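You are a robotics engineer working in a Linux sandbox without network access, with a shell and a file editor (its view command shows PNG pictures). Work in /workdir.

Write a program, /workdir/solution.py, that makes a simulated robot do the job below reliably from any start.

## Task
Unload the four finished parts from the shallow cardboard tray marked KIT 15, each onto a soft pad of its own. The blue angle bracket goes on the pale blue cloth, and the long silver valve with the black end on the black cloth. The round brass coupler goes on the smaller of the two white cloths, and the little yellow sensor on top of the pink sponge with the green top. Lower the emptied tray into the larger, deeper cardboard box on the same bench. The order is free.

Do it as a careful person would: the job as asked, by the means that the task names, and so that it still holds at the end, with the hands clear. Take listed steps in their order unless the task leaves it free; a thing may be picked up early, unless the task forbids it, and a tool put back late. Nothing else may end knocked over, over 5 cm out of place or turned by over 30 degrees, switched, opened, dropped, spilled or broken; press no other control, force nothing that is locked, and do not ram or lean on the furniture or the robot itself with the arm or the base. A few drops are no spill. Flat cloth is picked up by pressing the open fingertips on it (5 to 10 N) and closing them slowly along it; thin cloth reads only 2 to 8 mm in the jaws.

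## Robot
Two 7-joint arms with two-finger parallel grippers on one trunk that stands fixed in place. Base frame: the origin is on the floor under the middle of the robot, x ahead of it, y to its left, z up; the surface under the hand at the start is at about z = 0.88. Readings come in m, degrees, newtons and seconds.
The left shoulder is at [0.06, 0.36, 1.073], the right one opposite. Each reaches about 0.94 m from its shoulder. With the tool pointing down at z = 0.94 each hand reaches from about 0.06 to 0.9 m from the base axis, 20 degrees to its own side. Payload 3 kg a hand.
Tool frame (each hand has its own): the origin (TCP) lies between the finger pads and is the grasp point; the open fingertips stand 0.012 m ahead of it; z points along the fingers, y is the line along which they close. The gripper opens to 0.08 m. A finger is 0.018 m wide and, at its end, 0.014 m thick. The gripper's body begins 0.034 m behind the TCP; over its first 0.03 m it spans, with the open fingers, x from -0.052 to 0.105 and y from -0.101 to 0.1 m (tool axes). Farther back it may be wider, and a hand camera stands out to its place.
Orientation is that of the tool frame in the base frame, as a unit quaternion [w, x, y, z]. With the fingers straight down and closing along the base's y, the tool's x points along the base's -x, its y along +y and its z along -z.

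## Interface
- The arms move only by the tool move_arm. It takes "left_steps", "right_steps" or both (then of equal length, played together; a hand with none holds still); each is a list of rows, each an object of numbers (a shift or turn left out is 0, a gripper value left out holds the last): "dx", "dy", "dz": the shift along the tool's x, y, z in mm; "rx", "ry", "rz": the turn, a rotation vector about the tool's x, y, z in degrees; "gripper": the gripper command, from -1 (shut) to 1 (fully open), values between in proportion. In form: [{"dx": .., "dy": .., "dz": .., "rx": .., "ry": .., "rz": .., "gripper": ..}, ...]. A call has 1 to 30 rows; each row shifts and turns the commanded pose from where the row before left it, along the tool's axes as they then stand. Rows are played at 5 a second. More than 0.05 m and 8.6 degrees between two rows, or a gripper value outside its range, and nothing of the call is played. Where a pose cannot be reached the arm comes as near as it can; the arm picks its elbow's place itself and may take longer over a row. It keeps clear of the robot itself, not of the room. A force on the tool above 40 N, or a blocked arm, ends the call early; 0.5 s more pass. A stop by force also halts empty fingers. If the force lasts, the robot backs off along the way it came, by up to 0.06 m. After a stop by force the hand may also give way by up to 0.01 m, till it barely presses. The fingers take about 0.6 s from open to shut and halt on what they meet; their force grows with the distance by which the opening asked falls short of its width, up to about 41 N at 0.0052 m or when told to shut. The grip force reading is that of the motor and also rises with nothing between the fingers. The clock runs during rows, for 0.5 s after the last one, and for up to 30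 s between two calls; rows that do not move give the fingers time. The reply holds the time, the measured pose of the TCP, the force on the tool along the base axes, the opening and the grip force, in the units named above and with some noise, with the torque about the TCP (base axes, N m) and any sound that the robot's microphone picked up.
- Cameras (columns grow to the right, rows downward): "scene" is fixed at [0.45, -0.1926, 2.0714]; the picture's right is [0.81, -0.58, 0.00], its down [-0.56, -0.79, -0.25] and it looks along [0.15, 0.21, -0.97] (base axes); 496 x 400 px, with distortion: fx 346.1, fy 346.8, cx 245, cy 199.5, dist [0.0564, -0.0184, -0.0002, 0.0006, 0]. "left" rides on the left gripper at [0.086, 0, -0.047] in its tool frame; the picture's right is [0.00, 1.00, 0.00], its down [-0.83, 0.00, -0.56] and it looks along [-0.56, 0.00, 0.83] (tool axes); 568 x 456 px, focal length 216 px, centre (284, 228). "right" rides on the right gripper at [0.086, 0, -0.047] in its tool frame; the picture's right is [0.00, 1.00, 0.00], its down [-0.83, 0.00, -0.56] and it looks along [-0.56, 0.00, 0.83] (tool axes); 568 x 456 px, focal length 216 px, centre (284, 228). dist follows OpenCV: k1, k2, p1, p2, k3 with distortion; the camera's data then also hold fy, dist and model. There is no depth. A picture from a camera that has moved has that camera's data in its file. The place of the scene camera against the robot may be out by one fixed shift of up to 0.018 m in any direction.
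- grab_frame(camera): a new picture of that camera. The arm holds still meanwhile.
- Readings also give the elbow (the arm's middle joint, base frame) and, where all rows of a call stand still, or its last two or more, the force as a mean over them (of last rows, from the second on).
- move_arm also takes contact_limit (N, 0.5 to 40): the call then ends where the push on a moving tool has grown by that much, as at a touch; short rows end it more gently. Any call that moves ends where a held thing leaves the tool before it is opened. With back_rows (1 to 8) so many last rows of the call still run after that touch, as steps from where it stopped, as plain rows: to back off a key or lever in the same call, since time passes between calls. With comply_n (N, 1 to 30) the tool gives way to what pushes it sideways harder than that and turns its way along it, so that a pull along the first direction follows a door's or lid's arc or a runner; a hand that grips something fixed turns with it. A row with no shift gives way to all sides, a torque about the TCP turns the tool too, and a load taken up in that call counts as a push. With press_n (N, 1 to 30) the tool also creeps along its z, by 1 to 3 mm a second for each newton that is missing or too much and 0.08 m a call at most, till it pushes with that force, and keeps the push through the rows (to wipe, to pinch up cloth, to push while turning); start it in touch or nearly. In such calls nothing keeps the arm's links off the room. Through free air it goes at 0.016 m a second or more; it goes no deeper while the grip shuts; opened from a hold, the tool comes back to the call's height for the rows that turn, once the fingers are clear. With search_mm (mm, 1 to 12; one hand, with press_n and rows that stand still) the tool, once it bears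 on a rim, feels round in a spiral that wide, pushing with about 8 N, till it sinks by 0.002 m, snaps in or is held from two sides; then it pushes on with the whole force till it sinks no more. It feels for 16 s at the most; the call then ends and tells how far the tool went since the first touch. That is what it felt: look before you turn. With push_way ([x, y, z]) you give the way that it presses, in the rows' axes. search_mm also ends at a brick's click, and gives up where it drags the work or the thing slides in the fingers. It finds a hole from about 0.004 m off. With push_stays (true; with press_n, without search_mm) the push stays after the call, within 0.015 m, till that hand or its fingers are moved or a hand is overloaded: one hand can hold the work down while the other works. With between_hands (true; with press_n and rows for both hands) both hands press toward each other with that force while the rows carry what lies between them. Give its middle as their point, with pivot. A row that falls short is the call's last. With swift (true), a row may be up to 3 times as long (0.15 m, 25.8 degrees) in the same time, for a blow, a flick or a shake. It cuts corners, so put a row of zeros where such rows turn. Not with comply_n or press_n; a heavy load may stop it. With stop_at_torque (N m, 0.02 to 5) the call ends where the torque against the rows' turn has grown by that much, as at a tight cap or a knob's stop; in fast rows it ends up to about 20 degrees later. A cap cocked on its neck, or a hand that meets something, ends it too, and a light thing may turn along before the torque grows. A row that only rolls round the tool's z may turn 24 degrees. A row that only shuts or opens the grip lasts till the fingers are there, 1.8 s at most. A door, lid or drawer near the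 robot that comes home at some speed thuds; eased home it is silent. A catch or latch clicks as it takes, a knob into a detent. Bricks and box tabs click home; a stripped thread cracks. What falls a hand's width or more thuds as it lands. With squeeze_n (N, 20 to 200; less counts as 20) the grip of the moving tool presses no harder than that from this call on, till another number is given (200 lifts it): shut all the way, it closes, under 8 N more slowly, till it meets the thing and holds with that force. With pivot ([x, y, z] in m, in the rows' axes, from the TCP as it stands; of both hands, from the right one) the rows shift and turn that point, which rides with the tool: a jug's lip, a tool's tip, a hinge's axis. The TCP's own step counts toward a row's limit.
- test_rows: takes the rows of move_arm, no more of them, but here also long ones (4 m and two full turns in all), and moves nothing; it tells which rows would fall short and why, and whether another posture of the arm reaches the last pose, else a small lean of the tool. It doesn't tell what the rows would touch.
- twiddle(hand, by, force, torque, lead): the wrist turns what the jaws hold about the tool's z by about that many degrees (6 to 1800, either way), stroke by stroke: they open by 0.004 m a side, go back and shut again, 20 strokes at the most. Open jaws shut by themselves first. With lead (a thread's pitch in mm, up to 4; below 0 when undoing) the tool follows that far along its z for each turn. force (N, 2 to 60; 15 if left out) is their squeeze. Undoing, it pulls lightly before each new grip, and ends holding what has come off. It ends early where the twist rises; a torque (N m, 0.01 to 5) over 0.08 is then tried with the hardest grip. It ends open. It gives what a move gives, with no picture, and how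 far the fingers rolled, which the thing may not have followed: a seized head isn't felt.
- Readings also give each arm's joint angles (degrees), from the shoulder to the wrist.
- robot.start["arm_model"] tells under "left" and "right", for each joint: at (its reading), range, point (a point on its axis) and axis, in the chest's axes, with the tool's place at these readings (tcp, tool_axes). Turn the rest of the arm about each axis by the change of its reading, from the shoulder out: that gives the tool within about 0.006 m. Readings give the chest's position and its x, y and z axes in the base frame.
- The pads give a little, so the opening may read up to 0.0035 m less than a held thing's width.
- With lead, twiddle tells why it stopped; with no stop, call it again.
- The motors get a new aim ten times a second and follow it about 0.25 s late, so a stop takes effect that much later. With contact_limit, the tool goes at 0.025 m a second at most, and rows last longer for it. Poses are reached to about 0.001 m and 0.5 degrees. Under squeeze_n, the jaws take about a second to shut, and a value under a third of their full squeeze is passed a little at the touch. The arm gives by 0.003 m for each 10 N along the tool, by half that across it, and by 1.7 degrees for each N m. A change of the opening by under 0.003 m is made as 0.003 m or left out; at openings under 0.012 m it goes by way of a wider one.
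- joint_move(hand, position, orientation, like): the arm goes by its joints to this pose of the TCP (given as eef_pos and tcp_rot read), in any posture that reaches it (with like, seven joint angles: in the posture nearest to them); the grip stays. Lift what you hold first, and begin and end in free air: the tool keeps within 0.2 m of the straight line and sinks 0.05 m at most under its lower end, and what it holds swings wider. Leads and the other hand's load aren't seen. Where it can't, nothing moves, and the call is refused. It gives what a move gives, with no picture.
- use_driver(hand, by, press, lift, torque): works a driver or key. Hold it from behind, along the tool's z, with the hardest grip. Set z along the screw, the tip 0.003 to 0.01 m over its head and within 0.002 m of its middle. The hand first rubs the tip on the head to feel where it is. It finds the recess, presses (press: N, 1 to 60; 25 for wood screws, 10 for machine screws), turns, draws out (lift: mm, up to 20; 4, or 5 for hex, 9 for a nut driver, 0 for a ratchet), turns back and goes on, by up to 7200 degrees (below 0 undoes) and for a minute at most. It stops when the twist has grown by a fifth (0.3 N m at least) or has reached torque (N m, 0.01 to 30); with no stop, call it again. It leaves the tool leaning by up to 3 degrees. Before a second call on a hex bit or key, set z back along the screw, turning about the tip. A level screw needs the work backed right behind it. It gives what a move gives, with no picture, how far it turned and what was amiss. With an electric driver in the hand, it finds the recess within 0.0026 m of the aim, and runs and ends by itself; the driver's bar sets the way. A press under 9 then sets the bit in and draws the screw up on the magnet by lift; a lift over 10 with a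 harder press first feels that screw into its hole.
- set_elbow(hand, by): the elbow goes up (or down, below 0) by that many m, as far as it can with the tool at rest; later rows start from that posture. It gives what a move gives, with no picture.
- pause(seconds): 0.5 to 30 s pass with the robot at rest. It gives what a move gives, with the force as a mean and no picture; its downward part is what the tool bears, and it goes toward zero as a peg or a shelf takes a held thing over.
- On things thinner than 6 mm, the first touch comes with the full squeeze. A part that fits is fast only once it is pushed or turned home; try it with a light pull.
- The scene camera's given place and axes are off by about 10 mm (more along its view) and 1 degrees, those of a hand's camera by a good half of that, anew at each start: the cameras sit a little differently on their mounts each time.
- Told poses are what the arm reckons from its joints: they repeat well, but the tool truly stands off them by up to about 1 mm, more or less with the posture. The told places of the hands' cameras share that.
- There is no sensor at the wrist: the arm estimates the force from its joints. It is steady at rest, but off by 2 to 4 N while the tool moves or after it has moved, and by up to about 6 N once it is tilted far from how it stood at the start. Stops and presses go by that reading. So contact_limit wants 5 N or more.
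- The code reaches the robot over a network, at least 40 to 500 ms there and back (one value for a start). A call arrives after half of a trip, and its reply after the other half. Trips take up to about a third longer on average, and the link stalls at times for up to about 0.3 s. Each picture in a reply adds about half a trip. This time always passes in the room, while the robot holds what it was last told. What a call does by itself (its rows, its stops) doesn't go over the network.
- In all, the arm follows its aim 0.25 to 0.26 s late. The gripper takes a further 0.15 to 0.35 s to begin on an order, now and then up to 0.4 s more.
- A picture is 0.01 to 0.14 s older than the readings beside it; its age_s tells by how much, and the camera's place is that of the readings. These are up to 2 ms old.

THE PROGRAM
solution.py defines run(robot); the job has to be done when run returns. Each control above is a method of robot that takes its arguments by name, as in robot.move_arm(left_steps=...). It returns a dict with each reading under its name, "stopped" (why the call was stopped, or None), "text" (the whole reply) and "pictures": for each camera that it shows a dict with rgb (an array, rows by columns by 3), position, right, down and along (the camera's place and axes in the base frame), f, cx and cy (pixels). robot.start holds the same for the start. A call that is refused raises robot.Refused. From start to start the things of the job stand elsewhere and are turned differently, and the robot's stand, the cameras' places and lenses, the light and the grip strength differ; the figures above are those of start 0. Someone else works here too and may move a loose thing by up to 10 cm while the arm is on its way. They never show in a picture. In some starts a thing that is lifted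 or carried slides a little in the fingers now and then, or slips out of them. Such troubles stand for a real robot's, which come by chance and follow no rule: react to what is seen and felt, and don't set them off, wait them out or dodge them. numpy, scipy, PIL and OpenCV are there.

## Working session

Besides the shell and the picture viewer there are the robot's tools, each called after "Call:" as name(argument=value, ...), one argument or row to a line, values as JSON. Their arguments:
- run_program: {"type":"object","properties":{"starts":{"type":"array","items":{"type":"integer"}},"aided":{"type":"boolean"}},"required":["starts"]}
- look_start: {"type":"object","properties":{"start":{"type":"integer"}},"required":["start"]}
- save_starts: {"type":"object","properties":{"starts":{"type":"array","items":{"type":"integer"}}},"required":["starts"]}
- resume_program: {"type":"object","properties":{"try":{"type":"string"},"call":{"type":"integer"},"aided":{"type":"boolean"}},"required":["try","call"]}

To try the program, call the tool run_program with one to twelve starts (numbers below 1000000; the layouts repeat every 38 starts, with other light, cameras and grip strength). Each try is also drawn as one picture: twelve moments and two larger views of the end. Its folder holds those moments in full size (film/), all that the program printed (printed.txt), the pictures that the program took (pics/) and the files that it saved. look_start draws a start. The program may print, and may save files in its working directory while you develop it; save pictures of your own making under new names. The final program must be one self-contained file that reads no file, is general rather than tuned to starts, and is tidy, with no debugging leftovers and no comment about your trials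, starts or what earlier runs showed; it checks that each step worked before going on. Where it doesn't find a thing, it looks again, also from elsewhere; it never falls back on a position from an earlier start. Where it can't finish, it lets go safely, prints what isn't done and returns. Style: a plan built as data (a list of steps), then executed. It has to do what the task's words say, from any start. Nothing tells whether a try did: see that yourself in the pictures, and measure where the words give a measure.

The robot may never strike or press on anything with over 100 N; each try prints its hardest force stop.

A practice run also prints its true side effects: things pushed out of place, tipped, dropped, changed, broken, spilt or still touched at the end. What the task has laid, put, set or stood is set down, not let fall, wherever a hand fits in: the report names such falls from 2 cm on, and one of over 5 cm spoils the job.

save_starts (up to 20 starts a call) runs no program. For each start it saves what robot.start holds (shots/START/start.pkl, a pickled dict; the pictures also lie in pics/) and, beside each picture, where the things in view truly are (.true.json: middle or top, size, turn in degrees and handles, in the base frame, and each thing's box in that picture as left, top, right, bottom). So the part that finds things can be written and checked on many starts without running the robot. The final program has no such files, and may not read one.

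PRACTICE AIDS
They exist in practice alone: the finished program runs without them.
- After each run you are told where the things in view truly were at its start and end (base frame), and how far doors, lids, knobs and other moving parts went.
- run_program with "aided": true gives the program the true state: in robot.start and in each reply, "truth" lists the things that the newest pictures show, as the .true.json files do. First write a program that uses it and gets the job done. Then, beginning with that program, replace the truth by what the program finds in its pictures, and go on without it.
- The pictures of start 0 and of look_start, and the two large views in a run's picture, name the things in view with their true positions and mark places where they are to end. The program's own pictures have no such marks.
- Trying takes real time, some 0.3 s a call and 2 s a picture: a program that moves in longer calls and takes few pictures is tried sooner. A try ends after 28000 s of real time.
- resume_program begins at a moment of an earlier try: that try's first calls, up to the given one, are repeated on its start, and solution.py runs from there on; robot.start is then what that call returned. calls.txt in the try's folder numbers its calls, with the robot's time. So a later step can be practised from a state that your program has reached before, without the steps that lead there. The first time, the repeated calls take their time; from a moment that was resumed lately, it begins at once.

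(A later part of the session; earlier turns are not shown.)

```bash
cd /workdir; cat dev/p3.py dev/p4.py
```

```text
# -------------------------------------------------------------------------------------------- arms

DOWN = np.diag([-1.0, 1.0, -1.0])
FULL_OPENING = 0.08
SWIVELS = np.radians([0, -30, 30])
HAND_HULL = np.array([(0, -0.06, -0.06), (0, 0.06, -0.06), (0.06, 0, -0.06), (0, 0, -0.02)])


class Trouble(Exception):
    """A step did not go as intended."""


def hand_spheres(opening):
    """Spheres (x, y, z, radius) that cover a hand, in its tool frame."""
    rows = []
    for sign, x in product((-1, 1), (-0.008, 0, 0.008)):
        rows.append((x, sign * (opening / 2 + 0.002), 0.011, 0.001))
        for z in np.linspace(0.011, -0.034, 10):
            rows.append((x, sign * (opening / 2 + np.interp(z, (-0.026, -0.006), (0.025, 0.0135))), z, 0.001))
    rows += [(x, y, -0.046, 0.012) for x in (-0.009, 0.009) for y in np.linspace(-0.09, 0.09, 16)]
    rows += [(0, y, z, 0.031) for y in np.linspace(-0.075, 0.075, 5) for z in (-0.07, -0.095)]
    rows += [(-0.036, y, z, 0.018) for y in (-0.008, 0.008) for z in (-0.062, -0.08)]
    rows += [(0.087, 0, -0.058, 0.024), (0.052, 0, -0.072, 0.014)]
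    rows += [(x, y, -0.13, 0.03) for x in (-0.012, 0.012) for y in (-0.06, 0.06)]
    return np.array(rows)


class Arm:
    """One arm: its kinematics, its latest readings and its basic moves."""

    def __init__(self, robot, side):
        self.robot, self.side, self.camera = robot, side, Camera()
        self.outward, self.hold = (1 if side == 'left' else -1), None
        model = robot.start['arm_model'][side]
        chest = frame(np.array(robot.start['chest axes']).T, robot.start['chest position'])
        self.points = apply(chest, np.array(model['point']))
        self.axes = unit(np.array(model['axis']) @ chest[:3, :3].T)
        self.zero = np.radians(model['at'])
        self.low, self.high = np.radians(model['range']).T
        self.tool = chest @ frame(Rotation.from_matrix(np.array(model['tool_axes']).T).as_matrix(), model['tcp'])
        self.shoulder, bend, elbow, wrist = self.points[[1, 2, 3, 5]]
        across = -self.outward * self.axes[5]
        spheres = ([(1, self.shoulder + k * (bend - self.shoulder), 0.07) for k in (0, 0.35, 0.7)]
                   + [(2, elbow + k * self.axes[3], 0.072) for k in (-0.06, 0, 0.06)]
                   + [(4, elbow + k * (wrist - elbow), 0.06) for k in (0.15, 0.3, 0.45)]
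                   + [(4, elbow + k * (wrist - elbow) + 0.075 * across, 0.05) for k in (0.55, 0.7, 0.85, 1)]
                   + [(5, wrist + k * across, 0.055) for k in (0.025, -0.022)]
                   + [(5, self.tool[:3, 3] - k * self.tool[:3, 2], 0.048) for k in (0.125, 0.165, 0.205, 0.245)])
        self.owners, self.centres, self.radii = map(np.array, zip(*spheres))
        self.read(robot.start)

    def read(self, reply):
        w, x, y, z = reply[f'{self.side}_tcp_rot']
        self.pose = frame(Rotation.from_quat([x, y, z, w]).as_matrix(), reply[f'{self.side}_eef_pos'])
        self.joints = np.radians(reply[f'{self.side}_joint angles'])
        self.opening = reply[f'{self.side}_opening']
        self.stopped = reply['stopped']

    def links(self, joints):
        pose, poses = np.eye(4), []
        for k, (axis, point) in enumerate(zip(self.axes, self.points)):
            rotation = turn(axis, joints[..., k] - self.zero[k])
            pose = pose @ frame(rotation, point - rotation @ point)
            poses.append(pose)
        return np.stack(poses, -3)

    def tool_at(self, joints):
        return self.links(joints)[..., 6, :, :] @ self.tool

    def bulk(self, joints):
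        """The centres of the spheres that cover the arm, then points within the hand."""
        links = self.links(joints)
        owners = links[..., self.owners, :, :]
        centres = np.einsum('...ij,...j->...i', owners[..., :3, :3], self.centres) + owners[..., :3, 3]
        return np.concatenate([centres, apply(links[..., 6, :, :] @ self.tool, HAND_HULL)], -2)

    def first_guess(self, goals, swivels):
        """Elbow-up postures that face the goals, with the third joint at the given swivels."""
        joints = np.tile(np.radians([0, 20, 0, 90, 0, 75, 0]), (len(goals), 1))
        offset = goals[:, :3, 3] - self.shoulder
        joints[:, 0] = np.arctan2(offset[:, 1], offset[:, 0]) * self.axes[0, 2] - 0.6 * swivels
        joints[:, 2] = swivels
        left = np.linalg.inv(self.tool_at(joints)) @ goals
        roll = np.arctan2(left[:, 1, 0] - left[:, 0, 1], left[:, 0, 0] + left[:, 1, 1])
        joints[:, 6] = roll * np.sign(self.axes[6] @ self.tool[:3, 2])
        return joints

    def solve(self, goals, joints, steps=14):
        """Postures for the goals, with the third joint kept as given; also which of them are usable."""
        joints, free = joints.copy(), [0, 1, 3, 4, 5, 6]
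        middle = (self.low[6] + self.high[6]) / 2
        for _ in range(steps):
            links = self.links(joints)
            tool = links[:, 6] @ self.tool
            axes = np.einsum('nkij,kj->nki', links[..., :3, :3], self.axes)
            points = np.einsum('nkij,kj->nki', links[..., :3, :3], self.points) + links[..., :3, 3]
            jacobian = np.concatenate([np.cross(axes, tool[:, None, :3, 3] - points), 0.3 * axes], -1)[:, free]
            miss = np.c_[goals[:, :3, 3] - tool[:, :3, 3], 0.15 * np.cross(tool[:, :3, :3], goals[:, :3, :3], axis=1).sum(2)]
            step = np.linalg.solve(jacobian @ jacobian.transpose(0, 2, 1) + 5e-5 * np.eye(6), jacobian @ miss[..., None])[..., 0]
            joints[:, free] += step / np.maximum(1, np.abs(step).max(1, keepdims=True) / 0.5)
        joints[:, 6] = (joints[:, 6] - middle + np.pi) % (2 * np.pi) + middle - np.pi
        inside = np.minimum(joints - self.low, self.high - joints).min(1) > np.radians(4)
        return joints, inside & (np.linalg.norm(miss, axis=1) < 0.001) & (joints[:, 3] > np.radians(37))

    def strain(self, joints):
        """A cost for postures that are nearly stretched, near a joint's stop or swivelled."""
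        degrees = np.degrees(joints)
        room = np.degrees(np.minimum(joints - self.low, self.high - joints)).min(1)
        return (shortfall(degrees[:, 3] - 32, 25) + shortfall(room, 20) + shortfall(np.abs(degrees[:, 5]), 25)
                + 0.3 * (degrees[:, 2] / 30) ** 2)

    def rows_to(self, goal, count):
        """Equal rows that lead from the present pose to the goal along a straight line."""
        step = (goal[:3, 3] - self.pose[:3, 3]) / count
        spin = Rotation.from_matrix(self.pose[:3, :3].T @ goal[:3, :3]).as_rotvec() / count
        shifts = [step @ self.pose[:3, :3] @ Rotation.from_rotvec(k * spin).as_matrix() for k in range(count)]
        return [dict(zip(('dx', 'dy', 'dz', 'rx', 'ry', 'rz'), np.r_[1000 * shift, np.degrees(spin)].tolist()))
                for shift in shifts]

    def play(self, rows, **options):
        for first in range(0, len(rows), 30):
            self.read(self.robot.move_arm(**{f'{self.side}_steps': rows[first:first + 30]}, **options))
            if self.stopped:
                break

    def line(self, goal, speed=0.08, **options):
        """Move straight to the goal. Tells whether the move ran to its end."""
        distance, angle = gap(self.pose, goal)
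        self.play(self.rows_to(goal, int(max(distance / (speed / 5), np.degrees(angle) / 5)) + 1), **options)
        return not self.stopped and gap(self.pose, goal)[0] < 0.008

    def swing(self, joints):
        """Move by the joints to a posture."""
        goal = self.tool_at(joints)
        x, y, z, w = Rotation.from_matrix(goal[:3, :3]).as_quat().tolist()
        try:
            self.read(self.robot.joint_move(hand=self.side, position=goal[:3, 3].tolist(), orientation=[w, x, y, z],
                                            like=np.degrees(joints).tolist()))
        except self.robot.Refused as refusal:
            raise Trouble(f'the {self.side} arm refused a move: {refusal}') from None
        if self.stopped or gap(self.pose, goal)[0] > 0.01:
            raise Trouble(f'the {self.side} arm did not arrive: {self.stopped}')

    def set_fingers(self, opening, **options):
        self.play([{'gripper': float(np.clip(2 * opening / FULL_OPENING - 1, -1, 1))}], **options)

    def look(self):
        return View(self.robot.grab_frame(camera=self.side)['pictures'][self.side], self.camera, self.opening)


# ---------------------------------------------------------------------------------------- planning

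# Where a thing may be gripped, in its own frame: the block, a point, the closing direction, the width (mm).
Site = namedtuple('Site', 'block point axis width')
SITES = {
    'bracket': [Site(1, (0, 22.5, 30), Y, 5), Site(0, (0, -10, 2.5), Z, 5), Site(1, (0, 22.5, 20), X, 60)],
    'valve': [Site(0, (-2, 0, 15), Y, 30), Site(0, (-2, 0, 17), Z, 40)],
    'coupler': [Site(0, (0, 0, 26), turn(Z, a) @ X, 25) for a in np.radians(range(0, 180, 15))],
    'sensor': [Site(0, (-6, 0, 11), Y, 26), Site(0, (-6, 0, 11), Z, 22)],
    'tray': [Site(1, (0, -88, 35), Y, 4), Site(2, (0, 88, 35), Y, 4),
             Site(3, (-118, 0, 35), X, 4), Site(4, (118, 0, 35), X, 4)],
}
# How high a thing is carried; depths of the TCP under its top and plays of the open fingers, each with a cost;
# how far past the expected touch it is lowered; the squeeze (N).
Handling = namedtuple('Handling', 'rise depths plays overshoot squeeze')
PART = Handling(0.06, ((0.018, 0), (0.011, 0.3), (0.004, 0.9)), ((0.011, 0), (0.007, 0.4)), 0.012, 200)
HANDLING = dict.fromkeys(SITES, PART) | {'tray': Handling(0.12, ((0.006, 0),), ((0.007, 0),), 0, 200)}
LEANS = np.radians([0, 6, 12, 18, 25, 32, 40, 50, -6, -12, -20, -30, -40])
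FURNITURE_MARGIN = 0.01

# A grip, a set-down or a viewpoint: the tool's pose, and the posture at which the way down to it begins.
Stance = namedtuple('Stance', 'cost arm pose above')
# What a hand holds or is about to hold: the thing's pose in the tool frame, how it lay, its width, the opening around it.
Hold = namedtuple('Hold', 'name inside rest width opening')


def cost_of(stance):
    return stance.cost if stance else np.inf


def nearest_rest(shape, pose):
    return max(shape.rests, key=lambda rest: rest[2] @ pose[2, :3])


def load_spheres(hold):
    """Points along the edges of a held thing, in the tool frame, as spheres without size."""
    shape = SHAPES[hold.name]
    points = np.r_[shape.corners, np.concatenate([solid.edges()[::2, 0] for solid in shape.solids])]
    return np.c_[apply(hold.inside, points), np.zeros(len(points))]


class Room:
    """The bench, the given things on it and the bulk of the other arm, for measuring clearances."""

    def __init__(self, things, other=None):
        self.blocks = [(pose, block, FURNITURE_MARGIN if name == 'mixer' else 0)
                       for name, pose in things.items() for block in SHAPES[name].blocks if 'cloth' not in name]
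        self.other = other

    def clearance(self, centres, radii):
        """For each set of spheres, the least distance to anything."""
        least = centres[..., 2] - BENCH
        low, high = centres.reshape(-1, 3).min(0), centres.reshape(-1, 3).max(0)
        for pose, block, margin in self.blocks:
            corners = apply(pose, block.corners)
            if np.maximum(corners.min(0) - high, low - corners.max(0)).max() < 0.12:
                outside = np.abs((centres - pose[:3, 3]) @ pose[:3, :3] - block.centre) - block.half
                distance = np.linalg.norm(np.maximum(outside, 0), axis=-1) + np.minimum(outside.max(-1), 0)
                least = np.minimum(least, distance - margin)
        return (least - radii).min(-1)

    def tool_clearance(self, poses, spheres):
        return self.clearance(apply(poses, spheres[:, :3]), spheres[:, 3])

    def arm_clearance(self, arm, joints):
        bulk = arm.bulk(joints)
        least = self.clearance(bulk[..., :len(arm.radii), :], arm.radii)
        if self.other is not None:
            least = np.minimum(least, np.linalg.norm(bulk[..., None, :] - self.other, axis=-1).min((-1, -2)) - 0.15)
        return least

    def hides(self, eye, points):
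        return np.min([crossings(eye, points, pose, block) for pose, block, _ in self.blocks], 0) < 1


def best_stance(arm, room, poses, costs, hand, rise=0, load=None, swivels=SWIVELS):
    """The cheapest of the tool poses that the arm can reach, coming straight down from rise above it."""
    near = np.linalg.norm(poses[:, :3, 3] - 0.207 * poses[:, :3, 2] - arm.shoulder, axis=1) < 0.81
    index, swivels = np.tile(np.flatnonzero(near), len(swivels)), np.repeat(swivels, near.sum())
    if len(index):
        low, reached = arm.solve(poses[index], arm.first_guess(poses[index], swivels))
        index, low = index[reached], low[reached]
    if not len(index):
        return None
    above, reached = arm.solve(raised(poses[index], rise), low, 8)
    free = np.minimum(room.arm_clearance(arm, low), room.arm_clearance(arm, above))
    totals = costs[index] + 3 * shortfall(free, 0.04) + arm.strain(above) + 0.04 * np.abs(above - arm.joints).sum(1)
    totals[~reached | (free < 0.003) | (np.abs(above - low).max(1) > 0.7)] = np.inf
    best, heights = None, np.linspace(0, rise, 6)[:, None] * Z
    for k in totals.argsort():
        if totals[k] >= cost_of(best):
            break
        way = frame(position=heights) @ poses[index[k]]
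        clear = room.tool_clearance(way, hand).min()
        if load is not None:
            clear = min(clear, room.tool_clearance(raised(way, 0.008), load).min())
        total = totals[k] + 3 * shortfall(clear, 0.007)
        if clear > 0.001 and total < cost_of(best):
            best = Stance(total, arm, poses[index[k]], above[k])
    return best


def grips(arm, room, name, pose):
    """The best ways for an arm to grip a thing as it lies, for each lean of the tool: stance and hold."""
    shape, handling, groups = SHAPES[name], HANDLING[name], {}
    bottom = apply(pose, shape.corners)[:, 2].min()
    for number, site in enumerate(SITES[name]):
        axis = pose[:3, :3] @ site.axis
        if abs(axis[2]) > 0.45:
            continue
        x, y, _ = apply(pose, np.array([site.point]) / 1000)[0]
        top = apply(pose, shape.blocks[site.block].corners)[:, 2].max()
        for sign, lean, (depth, cost) in product((1, -1), LEANS, handling.depths):
            along = unit(axis[2] * axis - Z)
            rotation = np.c_[np.cross(sign * axis, along), sign * axis, along] @ turn(Y, lean)
            kind = (lean, site.width, sign) if name != 'tray' else (lean, site.width, sign, number)
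            groups.setdefault(kind, []).append((frame(rotation, (x, y, max(top - depth, bottom + 0.018))),
                                                cost + (lean / 0.6) ** 2 + site.width / 60))
    options = []
    for (_, width, *_), rows in groups.items():
        poses, costs = map(np.array, zip(*rows))
        best = None, None
        for play, penalty in handling.plays:
            if costs.min() + penalty < cost_of(best[0]):
                opening = min(width / 1000 + 2 * play, FULL_OPENING)
                stance = best_stance(arm, room, poses, costs + penalty, hand_spheres(opening), handling.rise)
                if cost_of(stance) < cost_of(best[0]):
                    inside = np.linalg.inv(stance.pose) @ pose
                    best = stance, Hold(name, inside, nearest_rest(shape, pose), width / 1000, opening)
        options += [best] if best[0] else []
    return sorted(options, key=lambda option: option[0].cost)


def landings_on_pad(hold, pad_name, pad):
    """Poses for a held part on its pad, with costs that favour the pad's middle."""
    shape, pad_shape, poses, costs = SHAPES[hold.name], SHAPES[pad_name], [], []
    shifts = [(0, 0)] + [r * np.array([np.cos(a), np.sin(a)])
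                         for r in (0.015, 0.03, 0.045) for a in np.radians([140, 180, 220])]
    for yaw, shift in product(heading(pad) + np.radians(range(0, 360, 15)), shifts):
        pose = shape.lying(turn(Z, yaw) @ hold.rest, *(pad[:2, 3] + shift), BENCH + pad_shape.high[2])
        border = (pad_shape.high - np.abs(apply(np.linalg.inv(pad) @ pose, shape.corners)))[:, :2].min()
        if border > 0 and np.hypot(*shift) < 0.45 * pad_shape.high[:2].min():
            poses.append(pose)
            costs.append((np.hypot(*shift) / 0.03) ** 2 + 1.5 * shortfall(border, 0.015))
    return poses, costs


def landings_in_box(hold, box):
    """Poses for the tray in the box. The far edge goes down first, so that the hand's body stays above the rim."""
    gripped = np.linalg.inv(hold.inside)[:3, 3]
    side = np.eye(3)[np.abs(gripped[:2]).argmax()] * np.sign(gripped)
    poses, costs = [], []
    for yaw, tilt, back, aside in product((0, np.pi), np.radians([3, 4, 5, 6, 8]), (0.008, 0.012, 0.016), (0, -0.01, 0.01)):
        level = box[:3, :3] @ turn(Z, yaw)
        x, y, _ = box[:3, 3] + level @ (aside * np.cross(Z, side) - back * side)
        poses.append(SHAPES['tray'].lying(level @ turn(np.cross(side, Z), tilt), x, y, BENCH + SHEET))
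        costs.append((2 * gripped @ side * tilt / 0.025) ** 2 + (aside / 0.02) ** 2 + ((back - 0.012) / 0.01) ** 2)
    return poses, costs


def landings_aside(hold, things, near):
    """Poses for a held thing on bare bench, with costs that favour the given place."""
    shape = SHAPES[hold.name]
    spots = bench_spots(things['mixer'], 0.03)
    spots = spots[is_bare(things, spots, shape.radius + 0.02, hold.name)]
    distances = np.linalg.norm(spots[:, :2] - near[:2], axis=1)
    rows = [(shape.lying(turn(Z, yaw) @ hold.rest, *spots[k, :2], BENCH), 10 * distances[k])
            for k in distances.argsort()[:120:5] for yaw in np.radians(range(0, 360, 30))]
    return [pose for pose, _ in rows], [cost for _, cost in rows]


def set_down(arm, room, hold, landings):
    poses, costs = landings
    return best_stance(arm, room, np.reshape(poses, (-1, 4, 4)) @ np.linalg.inv(hold.inside), np.array(costs),
                       hand_spheres(hold.opening), HANDLING[hold.name].rise, load_spheres(hold))


def bench_spots(mixer, spacing):
    """A grid of points over the stretch of bench where the job lies."""
    x, y = np.mgrid[-0.36:0.3:spacing, -0.12:1.11:spacing].reshape(2, -1)
    return apply(mixer, np.c_[x, y, np.zeros_like(x)])


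def is_bare(things, points, margin, *ignored):
    """Which points on the bench lie more than the margin from the footprints of the things, and from its edges."""
    local = apply(np.linalg.inv(things['mixer']), points)
    bare = (local[:, 0] > margin - 0.4) & (local[:, 0] < 0.32 - margin) & (local[:, 1] < 1.15 - margin)
    for name, pose in things.items():
        if name not in ignored:
            shape = SHAPES[name]
            outside = np.abs(apply(np.linalg.inv(pose), points) - shape.middle) - (shape.high - shape.middle)
            bare &= np.linalg.norm(np.maximum(outside, 0), axis=1) > margin
    return bare


def best_pull(arm, things, cargo):
    """A way to slide the tray, with its cargo, by one wall toward the robot: cost, grip, hold and end pose."""
    tray, best = things['tray'], (np.inf, None, None, None)
    around = Room({name: pose for name, pose in things.items() if name not in ('tray', *cargo)})
    rim = apply(tray, SHAPES['tray'].edges[0][:, 0]) * (1, 1, 0) + BENCH * Z
    remoteness = lambda shift: np.linalg.norm((tray[:3, 3] + shift - BETWEEN_ARMS)[:2])
    for grip, hold in grips(arm, Room(things), 'tray', tray):
        normal = unit(grip.pose[:3, 1] * (1, 1, 0))
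        shifts = [turn(Z, a) @ normal * length for a in np.radians([-35, -18, 0, 18, 35])
                  for length in np.arange(-0.21, 0.22, 0.03)]
        for shift in sorted(shifts, key=remoteness):
            cost = 0.3 * grip.cost + 20 * remoteness(shift)
            if cost >= best[0] or remoteness(shift) > remoteness(0) - 0.04:
                break
            swept = (rim + np.linspace(0.3, 1, 5)[:, None, None] * shift).reshape(-1, 3)
            end = frame(position=shift) @ grip.pose
            if (is_bare(things, swept, 0.012, 'tray', *cargo).all()
                    and best_stance(arm, around, end[None], np.zeros(1), hand_spheres(hold.opening), PART.rise)):
                best = cost, grip, hold, end
    return best


def spheres_in_flight(arm):
    """The hand and what it holds."""
    hand = hand_spheres(arm.opening)
    return np.r_[hand, load_spheres(arm.hold)] if arm.hold else hand


def overhang(arm):
    """How far a wide load sticks out to one side of the hand, as a shift in the tool frame. It hides that side."""
    aside = apply(arm.hold.inside, SHAPES[arm.hold.name].middle[None])[0, 1] if arm.hold else 0
    return aside * Y * (abs(aside) > 0.05)


def lookout(arm, room, stance):
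    """The posture, near the start of the way down to a stance, from which the camera sees past the load."""
    start, aside = arm.tool_at(stance.above), overhang(arm)
    if not aside.any():
        return stance.above
    shifts = np.array([share * start[:3, :3] @ aside + up * Z for share, up in product((1, 0.5, 0), (0.06, 0.12))])
    found = best_stance(arm, room, frame(position=shifts) @ start, np.arange(len(shifts), dtype=float),
                        spheres_in_flight(arm) + (0, 0, 0, 0.015))
    return (found or stance).above


def viewpoint(arm, room, point, height, earlier=()):
    """A stance from which the arm's camera sees a point from about that height, and not from an earlier place."""
    poses, costs = [], []
    for yaw, slant, scale in product(np.radians(range(0, 360, 30)), np.radians([8, 20, 32, 42]), (1, 1.3, 1.7)):
        rotation = turn(Z, yaw) @ DOWN
        eye = point + scale * height * (Z + np.tan(slant) * rotation[:, 0])
        if not room.hides(eye, point[None])[0]:
            poses.append(frame(rotation, eye + rotation @ (overhang(arm) - NOMINAL_MOUNT[:3, 3])))
            costs.append(slant ** 2 + 2 * (scale - 1) + 2 * sum(shortfall(np.linalg.norm(eye - e), 0.15) for e in earlier))
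    return best_stance(arm, room, np.reshape(poses, (-1, 4, 4)), np.array(costs), spheres_in_flight(arm) + (0, 0, 0, 0.025))


def parking_place(arm, room):
    """A stance high up and far out on the arm's own side."""
    places = list(product((0.36, 0.44, 0.52), (0.5, 0.44, 0.38, 0.32, 0.26, 0.2)))
    poses = np.array([frame(DOWN, (x, y * arm.outward, BENCH + 0.33)) for x, y in places])
    return best_stance(arm, room, poses, np.array([4 * x - 12 * y for x, y in places]),
                       hand_spheres(FULL_OPENING) + (0, 0, 0, 0.03))


def route(arm, room, goal):
    """Postures that lead to the goal by straight joint moves, clear of everything and no higher than need be."""
    spheres, start = spheres_in_flight(arm), arm.joints

    def clearances(joints):
        return np.c_[room.arm_clearance(arm, joints), room.tool_clearance(arm.tool_at(joints), spheres)]

    needed = np.minimum(clearances(np.array([start, goal])).min(0) - 0.003, 0.018)

    def is_clear(one, other):
        count = int(np.abs(other - one).sum() / 0.1) + 3
        return (clearances(np.linspace(one, other, count)) > needed).all()

    if is_clear(start, goal):
        return [goal]
    random = np.random.default_rng(0)
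    shares = random.choice([0, 0.25, 0.5, 0.75, 1], 400)
    shifts = random.uniform((-1, -1, 0), 1, (400, 3)) * np.linspace(0.04, 0.32, 400)[:, None]
    seeds = start + shares[:, None] * (goal - start)
    vias, reached = arm.solve(frame(position=shifts) @ arm.tool_at(seeds), seeds)
    vias = vias[reached & (np.abs(vias - seeds).max(1) < 1.5)]
    vias = vias[(clearances(vias) > 0.02).all(1)] if len(vias) else vias
    places, ends = arm.tool_at(vias)[:, :3, 3], arm.tool_at(np.array([start, goal]))[:, :3, 3]
    detours = np.linalg.norm(places[:, None] - ends, axis=2).sum(1) + places[:, 2]
    outbound, inbound = [], []
    for via in vias[detours.argsort()]:
        leaves, arrives = is_clear(start, via), is_clear(via, goal)
        if leaves and arrives:
            return [via, goal]
        pairs = [(via, other) for other in inbound[-4:] if leaves] + [(other, via) for other in outbound[-4:] if arrives]
        for first, second in pairs:
            if is_clear(first, second):
                return [first, second, goal]
        outbound += [via] * int(leaves)
        inbound += [via] * int(arrives)
    raise Trouble(f'the {arm.side} arm has no clear way')
```

```bash
cd /workdir; cat dev/p5.py dev/p6.py
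```

```text
# ----------------------------------------------------------------------------------- what lies where

PARTS = ('bracket', 'valve', 'coupler', 'sensor')
# Each of these is looked for after the ones before it, which hide it or look like it.
SEARCH_ORDER = ('box', 'tray', 'blue cloth', 'black cloth', 'large white cloth', 'small white cloth', 'sponge') + PARTS
LOOK_ALIKES = {'tray': ('box',), 'box': ('tray',), 'small white cloth': ('large white cloth',)}
GOOD_MATCH, FAIR_MATCH, ENOUGH_SEEN = 0.62, 0.42, 0.2


class Bench:
    """The poses of the things, as last seen.

    A thing that has gone from there is doubtful until it is seen again, and fresh from then till the next move."""

    def __init__(self):
        self.things, self.doubtful, self.fresh = {}, set(), set()

    def knows(self, name):
        return name in self.things and name not in self.doubtful

    def without(self, *names):
        return {name: pose for name, pose in self.things.items() if name not in names}

    def blocks(self, name):
        """What may hide the named thing."""
        return [(pose, block) for other, pose in self.without(name, *self.doubtful).items()
                if 'cloth' not in other for block in SHAPES[other].blocks]

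    def middle(self, name):
        return apply(self.things[name], SHAPES[name].middle[None])[0]

    def covers(self, name, point, border=0):
        """Whether the point lies over the named thing, at least the border in from its edges."""
        if name not in self.things:
            return False
        return (np.abs(apply(np.linalg.inv(self.things[name]), point[None])[0]) < SHAPES[name].high - border)[:2].all()

    def settled(self, name, pose):
        """The pose brought to rest on what lies under it."""
        shape, floor = SHAPES[name], BENCH
        middle = apply(pose, shape.middle[None])[0]
        for support in ('box', 'tray', 'sponge') if name in PARTS else ('box',) if name == 'tray' else ():
            if self.covers(support, middle):
                floor = self.things[support][2, 3] + (SHAPES[support].high[2] if support == 'sponge' else SHEET)
        rest = nearest_rest(shape, pose)
        spin = pose[:3, :3] @ rest.T
        yaw = np.arctan2(spin[1, 0] - spin[0, 1], spin[0, 0] + spin[1, 1])
        return shape.lying(turn(Z, yaw) @ rest, *middle[:2], floor)

    def candidates(self, name, views):
        """First guesses for a thing: where it was, then what the pictures suggest nearby, in each way it can lie."""
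        shape, anchor = SHAPES[name], name if name in self.things or name not in PARTS else 'tray'
        if name in self.things:
            yield [self.things[name]]
        if anchor in self.things:
            area = self.middle(anchor)[:2, None] + (-0.26, 0.26)
        else:
            spots = bench_spots(self.things['mixer'], 0.03)
            area = np.c_[spots.min(0), spots.max(0)][:2]
        taken = [(self.things[other], SHAPES[other]) for other in ('mixer', *LOOK_ALIKES.get(name, ()))
                 if self.knows(other) and not (name in self.things and self.covers(other, self.middle(name)))]
        for rest in shape.rests:
            yield [self.settled(name, pose) for pose in guesses(views, shape, rest, area, BENCH, 3, taken)]

    def locate(self, name, views):
        """Find a thing in the views. Tells whether it was seen."""
        shape, others, best = SHAPES[name], self.blocks(name), Sighting(None, 0, 0)
        reaches = (9, 5, 3) if name in PARTS else (14, 9, 5, 3)
        for poses in self.candidates(name, views):
            for pose in poses:
                sighting = fit(views, shape, pose, others, reaches)
                if sighting.seen > ENOUGH_SEEN and sighting.match > best.match + 0.03:
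                    best = sighting
            if best.match > GOOD_MATCH:
                break
        if best.match > FAIR_MATCH:
            self.things[name] = best.pose
            self.doubtful.discard(name)
            self.fresh.add(name)
        return best.match > FAIR_MATCH

    def update(self, view, wanted=(), held=None):
        """Bring up to date the things that the view shows well, and the wanted ones if it shows them at all."""
        eye = view.pose()[:3, 3]
        for name in SEARCH_ORDER:
            if name in self.things and name != held:
                offset = eye - self.middle(name)
                if name in wanted or np.linalg.norm(offset) < 0.3 + SHAPES[name].radius and unit(offset)[2] > 0.6:
                    seen = judge([view], SHAPES[name], self.things[name], self.blocks(name)).seen
                    if seen > (ENOUGH_SEEN + 0.05 if name in wanted else 0.6) and not self.locate(name, [view]):
                        self.doubtful.add(name)

    def holds(self, step):
        """Whether the step's thing is known to lie on, or in, its goal."""
        if not (self.knows(step.thing) and self.knows(step.goal)):
            return False
        border = 0.085 if step.thing == 'tray' else 0.4 * SHAPES[step.goal].high[:2].min()
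        return self.covers(step.goal, self.middle(step.thing), border)

    def cargo(self):
        return [name for name in PARTS if name in self.things and self.covers('tray', self.middle(name))]


# ----------------------------------------------------------------------------------------- the job

Step = namedtuple('Step', 'thing goal')
PLAN = [
    Step('bracket', 'blue cloth'),
    Step('valve', 'black cloth'),
    Step('coupler', 'small white cloth'),
    Step('sensor', 'sponge'),
    Step('tray', 'box'),
]
ATTEMPTS, ROUNDS = 5, 3
AWKWARD = 5.5
TOUCH, BUMP = 6, 9


class Job:
    """Carries out the steps of the plan, checking each move by sight and by feel."""

    def __init__(self, robot):
        self.robot, self.bench = robot, Bench()
        self.arms = [Arm(robot, side) for side in ('left', 'right')]
        self.parking, self.fallen = {}, set()

    # Moving about

    def other(self, arm):
        return self.arms[arm is self.arms[0]]

    def parked(self, arm):
        if arm not in self.parking:
            self.parking[arm] = parking_place(arm, Room({'mixer': self.bench.things['mixer']}))
        return self.parking[arm].above if self.parking[arm] else arm.joints

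    def room(self, arm, *ignored):
        """What an arm has to keep clear of while the other one is parked."""
        other = self.other(arm)
        return Room(self.bench.without(arm.hold and arm.hold.name, *ignored), other.bulk(self.parked(other)))

    def travel(self, arm, posture):
        if np.abs(posture - arm.joints).max() > np.radians(3):
            other = self.other(arm)
            room = Room(self.bench.without(arm.hold and arm.hold.name), other.bulk(other.joints))
            for joints in route(arm, room, posture):
                arm.swing(joints)

    def park(self, arm):
        self.travel(arm, self.parked(arm))

    def approach(self, stance):
        self.park(self.other(stance.arm))
        self.travel(stance.arm, stance.above)

    def effort(self, stance):
        """The cost of a stance, with that of first parking the other arm."""
        other = stance and self.other(stance.arm)
        return cost_of(stance) + 0.5 * bool(other and np.abs(other.joints - self.parked(other)).max() > 0.1)

    # Looking

    def survey(self):
        """Look all round by rolling the wrists alone, as the room is not known yet; calibrate on what is seen."""
        views = [View(self.robot.start['pictures'][arm.side], arm.camera, arm.opening) for arm in self.arms]
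        for angles in ((-100, 200, -100), (-50, 100, -50)):
            for count, angle in enumerate(angles, 1):
                rows = [{'rz': angle / 10}] * 10
                reply = self.robot.move_arm(left_steps=rows, right_steps=rows)
                for arm in self.arms:
                    arm.read(reply)
                    views += [arm.look()] if count < len(angles) else []
            for arm in self.arms:
                own = [view for view in views if view.camera is arm.camera]
                arm.camera.balance(own)
                align_on_pads(arm.camera, own)
            self.calibrate(views)
            mixer, evidence = guess_mixer(views)
            if evidence > 8:
                break
        else:
            raise Trouble('the ink mixer, which tells where the bench stands, is not in sight')
        self.bench.things['mixer'] = mixer
        for names in (SEARCH_ORDER[:5], SEARCH_ORDER):
            for name in names:
                self.bench.locate(name, views)
            self.calibrate(views)
        self.bench.things['mixer'] = fit(views, SHAPES['mixer'], mixer, freedoms=np.eye(6)[:2]).pose
        for name in SEARCH_ORDER:
            if not self.bench.knows(name) and name != 'large white cloth':
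                self.find(name, views)

    def calibrate(self, views):
        things = {name: self.bench.things[name] for name in SEARCH_ORDER[:5] if self.bench.knows(name)}
        calibrate([arm.camera for arm in self.arms], views, things, self.bench.blocks)
        self.bench.things.update(things)

    def look(self, arm, *wanted):
        view = arm.look()
        if arm.hold:
            self.check_seat(arm, view)
            view.blank_out(SHAPES[arm.hold.name], self.bench.things[arm.hold.name])
        self.bench.update(view, wanted, arm.hold and arm.hold.name)
        return view

    def look_at(self, point, height, earlier=()):
        """Take a picture of a point from above; a hand that holds something does so itself."""
        arms = [arm for arm in self.arms if arm.hold] or self.arms
        eyes = [view.pose()[:3, 3] for view in earlier]
        stance = min((viewpoint(arm, self.room(arm), point, height, eyes) for arm in arms), key=self.effort)
        if not stance:
            return None
        self.approach(stance)
        if not stance.arm.hold and stance.arm.opening < FULL_OPENING - 0.005:
            stance.arm.set_fingers(FULL_OPENING)
        return self.look(stance.arm)

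    def find(self, name, earlier=()):
        """Look for a thing where it was last seen, then at the nearest stretches of bench not seen yet."""
        bench, views = self.bench, []
        spots = bench_spots(bench.things['mixer'], 0.05) + 0.02 * Z
        anchor = name if name in bench.things else 'tray' if name in PARTS and bench.knows('tray') else None
        centre = bench.middle(anchor) * (1, 1, 0) + (BENCH + 0.05) * Z if anchor else BETWEEN_ARMS
        targets = [centre] * 2 if anchor else []
        open_spots = spots[np.linalg.norm(spots - centre, axis=1).argsort()]
        open_spots = open_spots[is_bare({'mixer': bench.things['mixer']}, open_spots, 0.02)]
        for _ in range(12):
            for view in [*earlier, *views]:
                open_spots = open_spots[~self.shows(view, open_spots)] if len(open_spots) else open_spots
            if not targets and not len(open_spots):
                break
            target, open_spots = (targets.pop(), open_spots) if targets else (open_spots[0], open_spots[1:])
            view = self.look_at(target, 0.17 + SHAPES[name].radius * 0.8, views)
            views += [view] if view else []
            if view and (bench.locate(name, views) or len(views) > 1 and bench.locate(name, [view])):
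                return
        raise Trouble(f'the {name} was not found')

    def shows(self, view, points):
        """Which of the points the view shows well."""
        eye = view.pose()[:3, 3]
        in_picture = cv2.erode(view.unobstructed(), np.ones((31, 31)), borderValue=0)
        return ((sample(in_picture, view.project(points).clip(-9, 2000)) > 0.5) & (unit(eye - points)[:, 2] > 0.7)
                & ~Room(self.bench.without(*PARTS, 'sponge', *self.bench.doubtful)).hides(eye, points))

    def make_sure_of(self, *names):
        for name in names:
            if not self.bench.knows(name):
                self.find(name)

    def check_seat(self, arm, view):
        """See how the held thing sits now: it may have slid down or turned between the pads."""
        shape, pose, closing = SHAPES[arm.hold.name], arm.pose @ arm.hold.inside, arm.pose[:3, 1]
        slid = fit([view], shape, pose, (), (12, 8, 5, 3), np.array([[*Z, 0, 0, 0], [0, 0, 0, *closing]]))
        if slid.match > max(judge([view], shape, pose).match + 0.2, FAIR_MATCH):
            pose = slid.pose
            arm.hold = arm.hold._replace(inside=np.linalg.inv(arm.pose) @ pose)
        self.bench.things[arm.hold.name] = pose

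    # Choosing

    def landings(self, hold, goal):
        if isinstance(goal, np.ndarray):
            return landings_aside(hold, self.bench.things, goal)
        if goal == 'box':
            return landings_in_box(hold, self.bench.things[goal])
        return landings_on_pad(hold, goal, self.bench.things[goal])

    def best_transfer(self, name, goal):
        """The grip with which a thing is most easily both taken up and set down at its goal: cost, grip, hold."""
        options = [option for arm in self.arms for option in grips(arm, self.room(arm), name, self.bench.things[name])]
        best = np.inf, None, None
        for grip, hold in sorted(options, key=lambda option: option[0].cost):
            if grip.cost < best[0]:
                cost = grip.cost + cost_of(set_down(grip.arm, self.room(grip.arm, name), hold, self.landings(hold, goal)))
                best = (cost, grip, hold) if cost < best[0] else best
        return best

    # Handling

    def take_hold(self, grip, hold):
        """Go to a grip, look once more, come down around the thing and close the fingers on it."""
        arm, name, handling = grip.arm, hold.name, HANDLING[hold.name]
        self.approach(grip)
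        arm.set_fingers(hold.opening)
        self.look(arm, name)
        if not self.bench.knows(name):
            raise Trouble(f'the {name} is no longer where it was')
        pose = self.bench.things[name]
        if name == 'coupler' and hold.rest is UPRIGHT:
            pose = frame((grip.pose @ hold.inside)[:3, :3], pose[:3, 3])
        target = pose @ np.linalg.inv(hold.inside)
        distance, angle = gap(target, grip.pose)
        if distance > 0.02 or angle > 0.3 or not best_stance(arm, self.room(arm), target[None], np.zeros(1),
                                                             hand_spheres(hold.opening), handling.rise):
            raise Trouble(f'the {name} lies differently now')
        arm.line(raised(target, 0.05))
        if arm.line(target, contact_limit=BUMP):
            arm.set_fingers(0, squeeze_n=handling.squeeze)
            arm.hold = hold._replace(inside=np.linalg.inv(arm.pose) @ pose)
            if self.has_hold(arm) and arm.opening < hold.width + 0.004:
                return arm
        arm.hold = hold
        self.release(arm)
        self.bench.doubtful.add(name)
        raise Trouble(f'the grip on the {name} failed')

    def has_hold(self, arm):
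        return arm.opening > max(arm.hold.width - 0.009, 0.0004)

    def release(self, arm):
        """Open the fingers and draw the hand straight up."""
        hold, arm.hold = arm.hold, None
        arm.set_fingers(hold.opening)
        arm.line(raised(arm.pose, np.clip(BENCH + 0.16 - arm.pose[2, 3], 0, HANDLING[hold.name].rise)))

    def check_hold(self, arm):
        """If the held thing has slipped out, note where it will have fallen and give up this attempt."""
        if arm.stopped:
            arm.read(self.robot.pause(seconds=0.7))
        if not self.has_hold(arm):
            name = arm.hold.name
            self.bench.things[name] = self.bench.settled(name, arm.pose @ arm.hold.inside)
            self.bench.doubtful.add(name)
            self.fallen.add(name)
            self.release(arm)
            raise Trouble(f'the {name} slipped out of the fingers')

    def lower(self, arm, target):
        """Lower the held thing till it rests. Tells whether it came to rest where it should."""
        handling = HANDLING[arm.hold.name]
        arm.line(raised(target, handling.rise - 0.012))
        if not arm.stopped and arm.line(raised(target, 0.014), contact_limit=BUMP):
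            for _ in range(2):
                arm.line(raised(target, -handling.overshoot), speed=0.012, contact_limit=TOUCH)
                if arm.pose[2, 3] < target[2, 3] + 0.005 or not self.has_hold(arm):
                    break
        touched, height = arm.stopped, arm.pose[2, 3] - target[2, 3]
        self.check_hold(arm)
        return height < 0.014 and bool(touched or not handling.overshoot)

    def try_landing(self, arm, goal):
        """Carry the held thing to its goal, see that the goal is still there, and lower it. Tells whether it rests."""
        name, watched = arm.hold.name, [goal] * isinstance(goal, str)
        self.make_sure_of(*watched)
        hold, before = arm.hold, dict(self.bench.things)
        stance = set_down(arm, self.room(arm), hold, self.landings(hold, goal))
        if not stance:
            raise Trouble(f'the {name} cannot be set down as it is held')
        self.travel(arm, lookout(arm, self.room(arm), stance))
        self.look(arm, *watched)
        if arm.hold is not hold or not all(map(self.bench.knows, watched)):
            return False
        target = stance.pose
        for other in watched:
            target = self.bench.things[other] @ np.linalg.inv(before[other]) @ target
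        if gap(target, stance.pose)[0] > 0.008 or gap(target, stance.pose)[1] > 0.1:
            return False
        self.travel(arm, stance.above)
        if self.lower(arm, target):
            return True
        arm.line(raised(arm.pose, max(arm.tool_at(stance.above)[2, 3] - arm.pose[2, 3], 0)))
        self.bench.doubtful.update(watched)
        return False

    def put_down(self, arm, goal):
        name = arm.hold.name
        for _ in range(ATTEMPTS):
            try:
                if self.try_landing(arm, goal):
                    self.bench.things[name] = self.bench.settled(name, arm.pose @ arm.hold.inside)
                    self.fallen.discard(name)
                    self.release(arm)
                    return
            except Trouble:
                if arm.hold:
                    self.check_hold(arm)
                raise
        raise Trouble(f'the {name} could not be set down')

    def let_go(self):
        """Set down on bare bench whatever a hand still holds."""
        for arm in self.arms:
            if arm.hold:
                self.put_down(arm, arm.pose[:3, 3])

    def pull_tray(self):
        """Slide the tray nearer. Tells whether there was a way to."""
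        cargo = self.bench.cargo()
        _, grip, hold, end = min((best_pull(arm, self.bench.things, cargo) for arm in self.arms), key=lambda pull: pull[0])
        if not grip:
            return False
        arm = self.take_hold(grip, hold)
        start = arm.pose
        arm.line(frame(position=end[:3, 3] - grip.pose[:3, 3]) @ start, contact_limit=20)
        for name in ('tray', *cargo):
            self.bench.things[name] = self.bench.settled(name, arm.pose @ np.linalg.inv(start) @ self.bench.things[name])
        self.release(arm)
        self.find('tray')
        return True

    def move(self, grip, hold, goal):
        arm = self.take_hold(grip, hold)
        self.bench.fresh.clear()
        arm.line(raised(arm.pose, HANDLING[hold.name].rise))
        self.check_hold(arm)
        self.put_down(arm, goal)
        self.look(arm, hold.name)

    def transfer(self, name, goal):
        """Move a thing to its goal; where no arm can do that well in one go, bring it within better reach."""
        cost, grip, hold = self.best_transfer(name, goal)
        if cost > AWKWARD and name in ('tray', *self.bench.cargo()) and self.pull_tray():
            return
        if not grip:
            goal = (self.bench.middle(name) + self.bench.middle(goal)) * (0.15, 0, 0) + 0.7 * BETWEEN_ARMS
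            cost, grip, hold = self.best_transfer(name, goal)
        if not grip:
            self.bench.doubtful.add(name)
            raise Trouble(f'the {name} cannot be gripped as it lies')
        self.move(grip, hold, goal)

    def carry_out(self, step):
        """Do a step, unless it is done. A thing that fell onto its goal is taken up and set down properly."""
        for attempt in range(ATTEMPTS + 1):
            try:
                self.let_go()
                self.make_sure_of(step.thing, step.goal)
                done = self.bench.holds(step) and (step.thing not in self.fallen or attempt > 2)
                if done or attempt == ATTEMPTS or step.thing == 'tray' and self.bench.cargo():
                    return
                self.transfer(*step)
            except Trouble as trouble:
                print(trouble)

    def inspect(self, step):
        """Look at a finished step once more from above, unless it has been seen since the last move."""
        if self.bench.holds(step) and not self.bench.fresh.issuperset(step):
            view = self.look_at(self.bench.middle(step.goal) + 0.04 * Z, 0.13 + SHAPES[step.goal].radius * 0.8)
            if view:
                self.bench.update(view, step)

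    def withdraw(self):
        self.let_go()
        for arm in self.arms:
            self.park(arm)


def run(robot):
    job = Job(robot)
    try:
        job.survey()
        for _ in range(ROUNDS):
            for step in PLAN:
                job.carry_out(step)
            for step in reversed(PLAN):
                job.inspect(step)
            if all(map(job.bench.holds, PLAN)):
                break
    except Trouble as trouble:
        print(trouble)
    if 'mixer' in job.bench.things:
        try:
            job.withdraw()
        except Trouble as trouble:
            print(trouble)
    for step in PLAN:
        print(f'{"done" if job.bench.holds(step) else "NOT done"}: {step.thing} to the {step.goal}')
```

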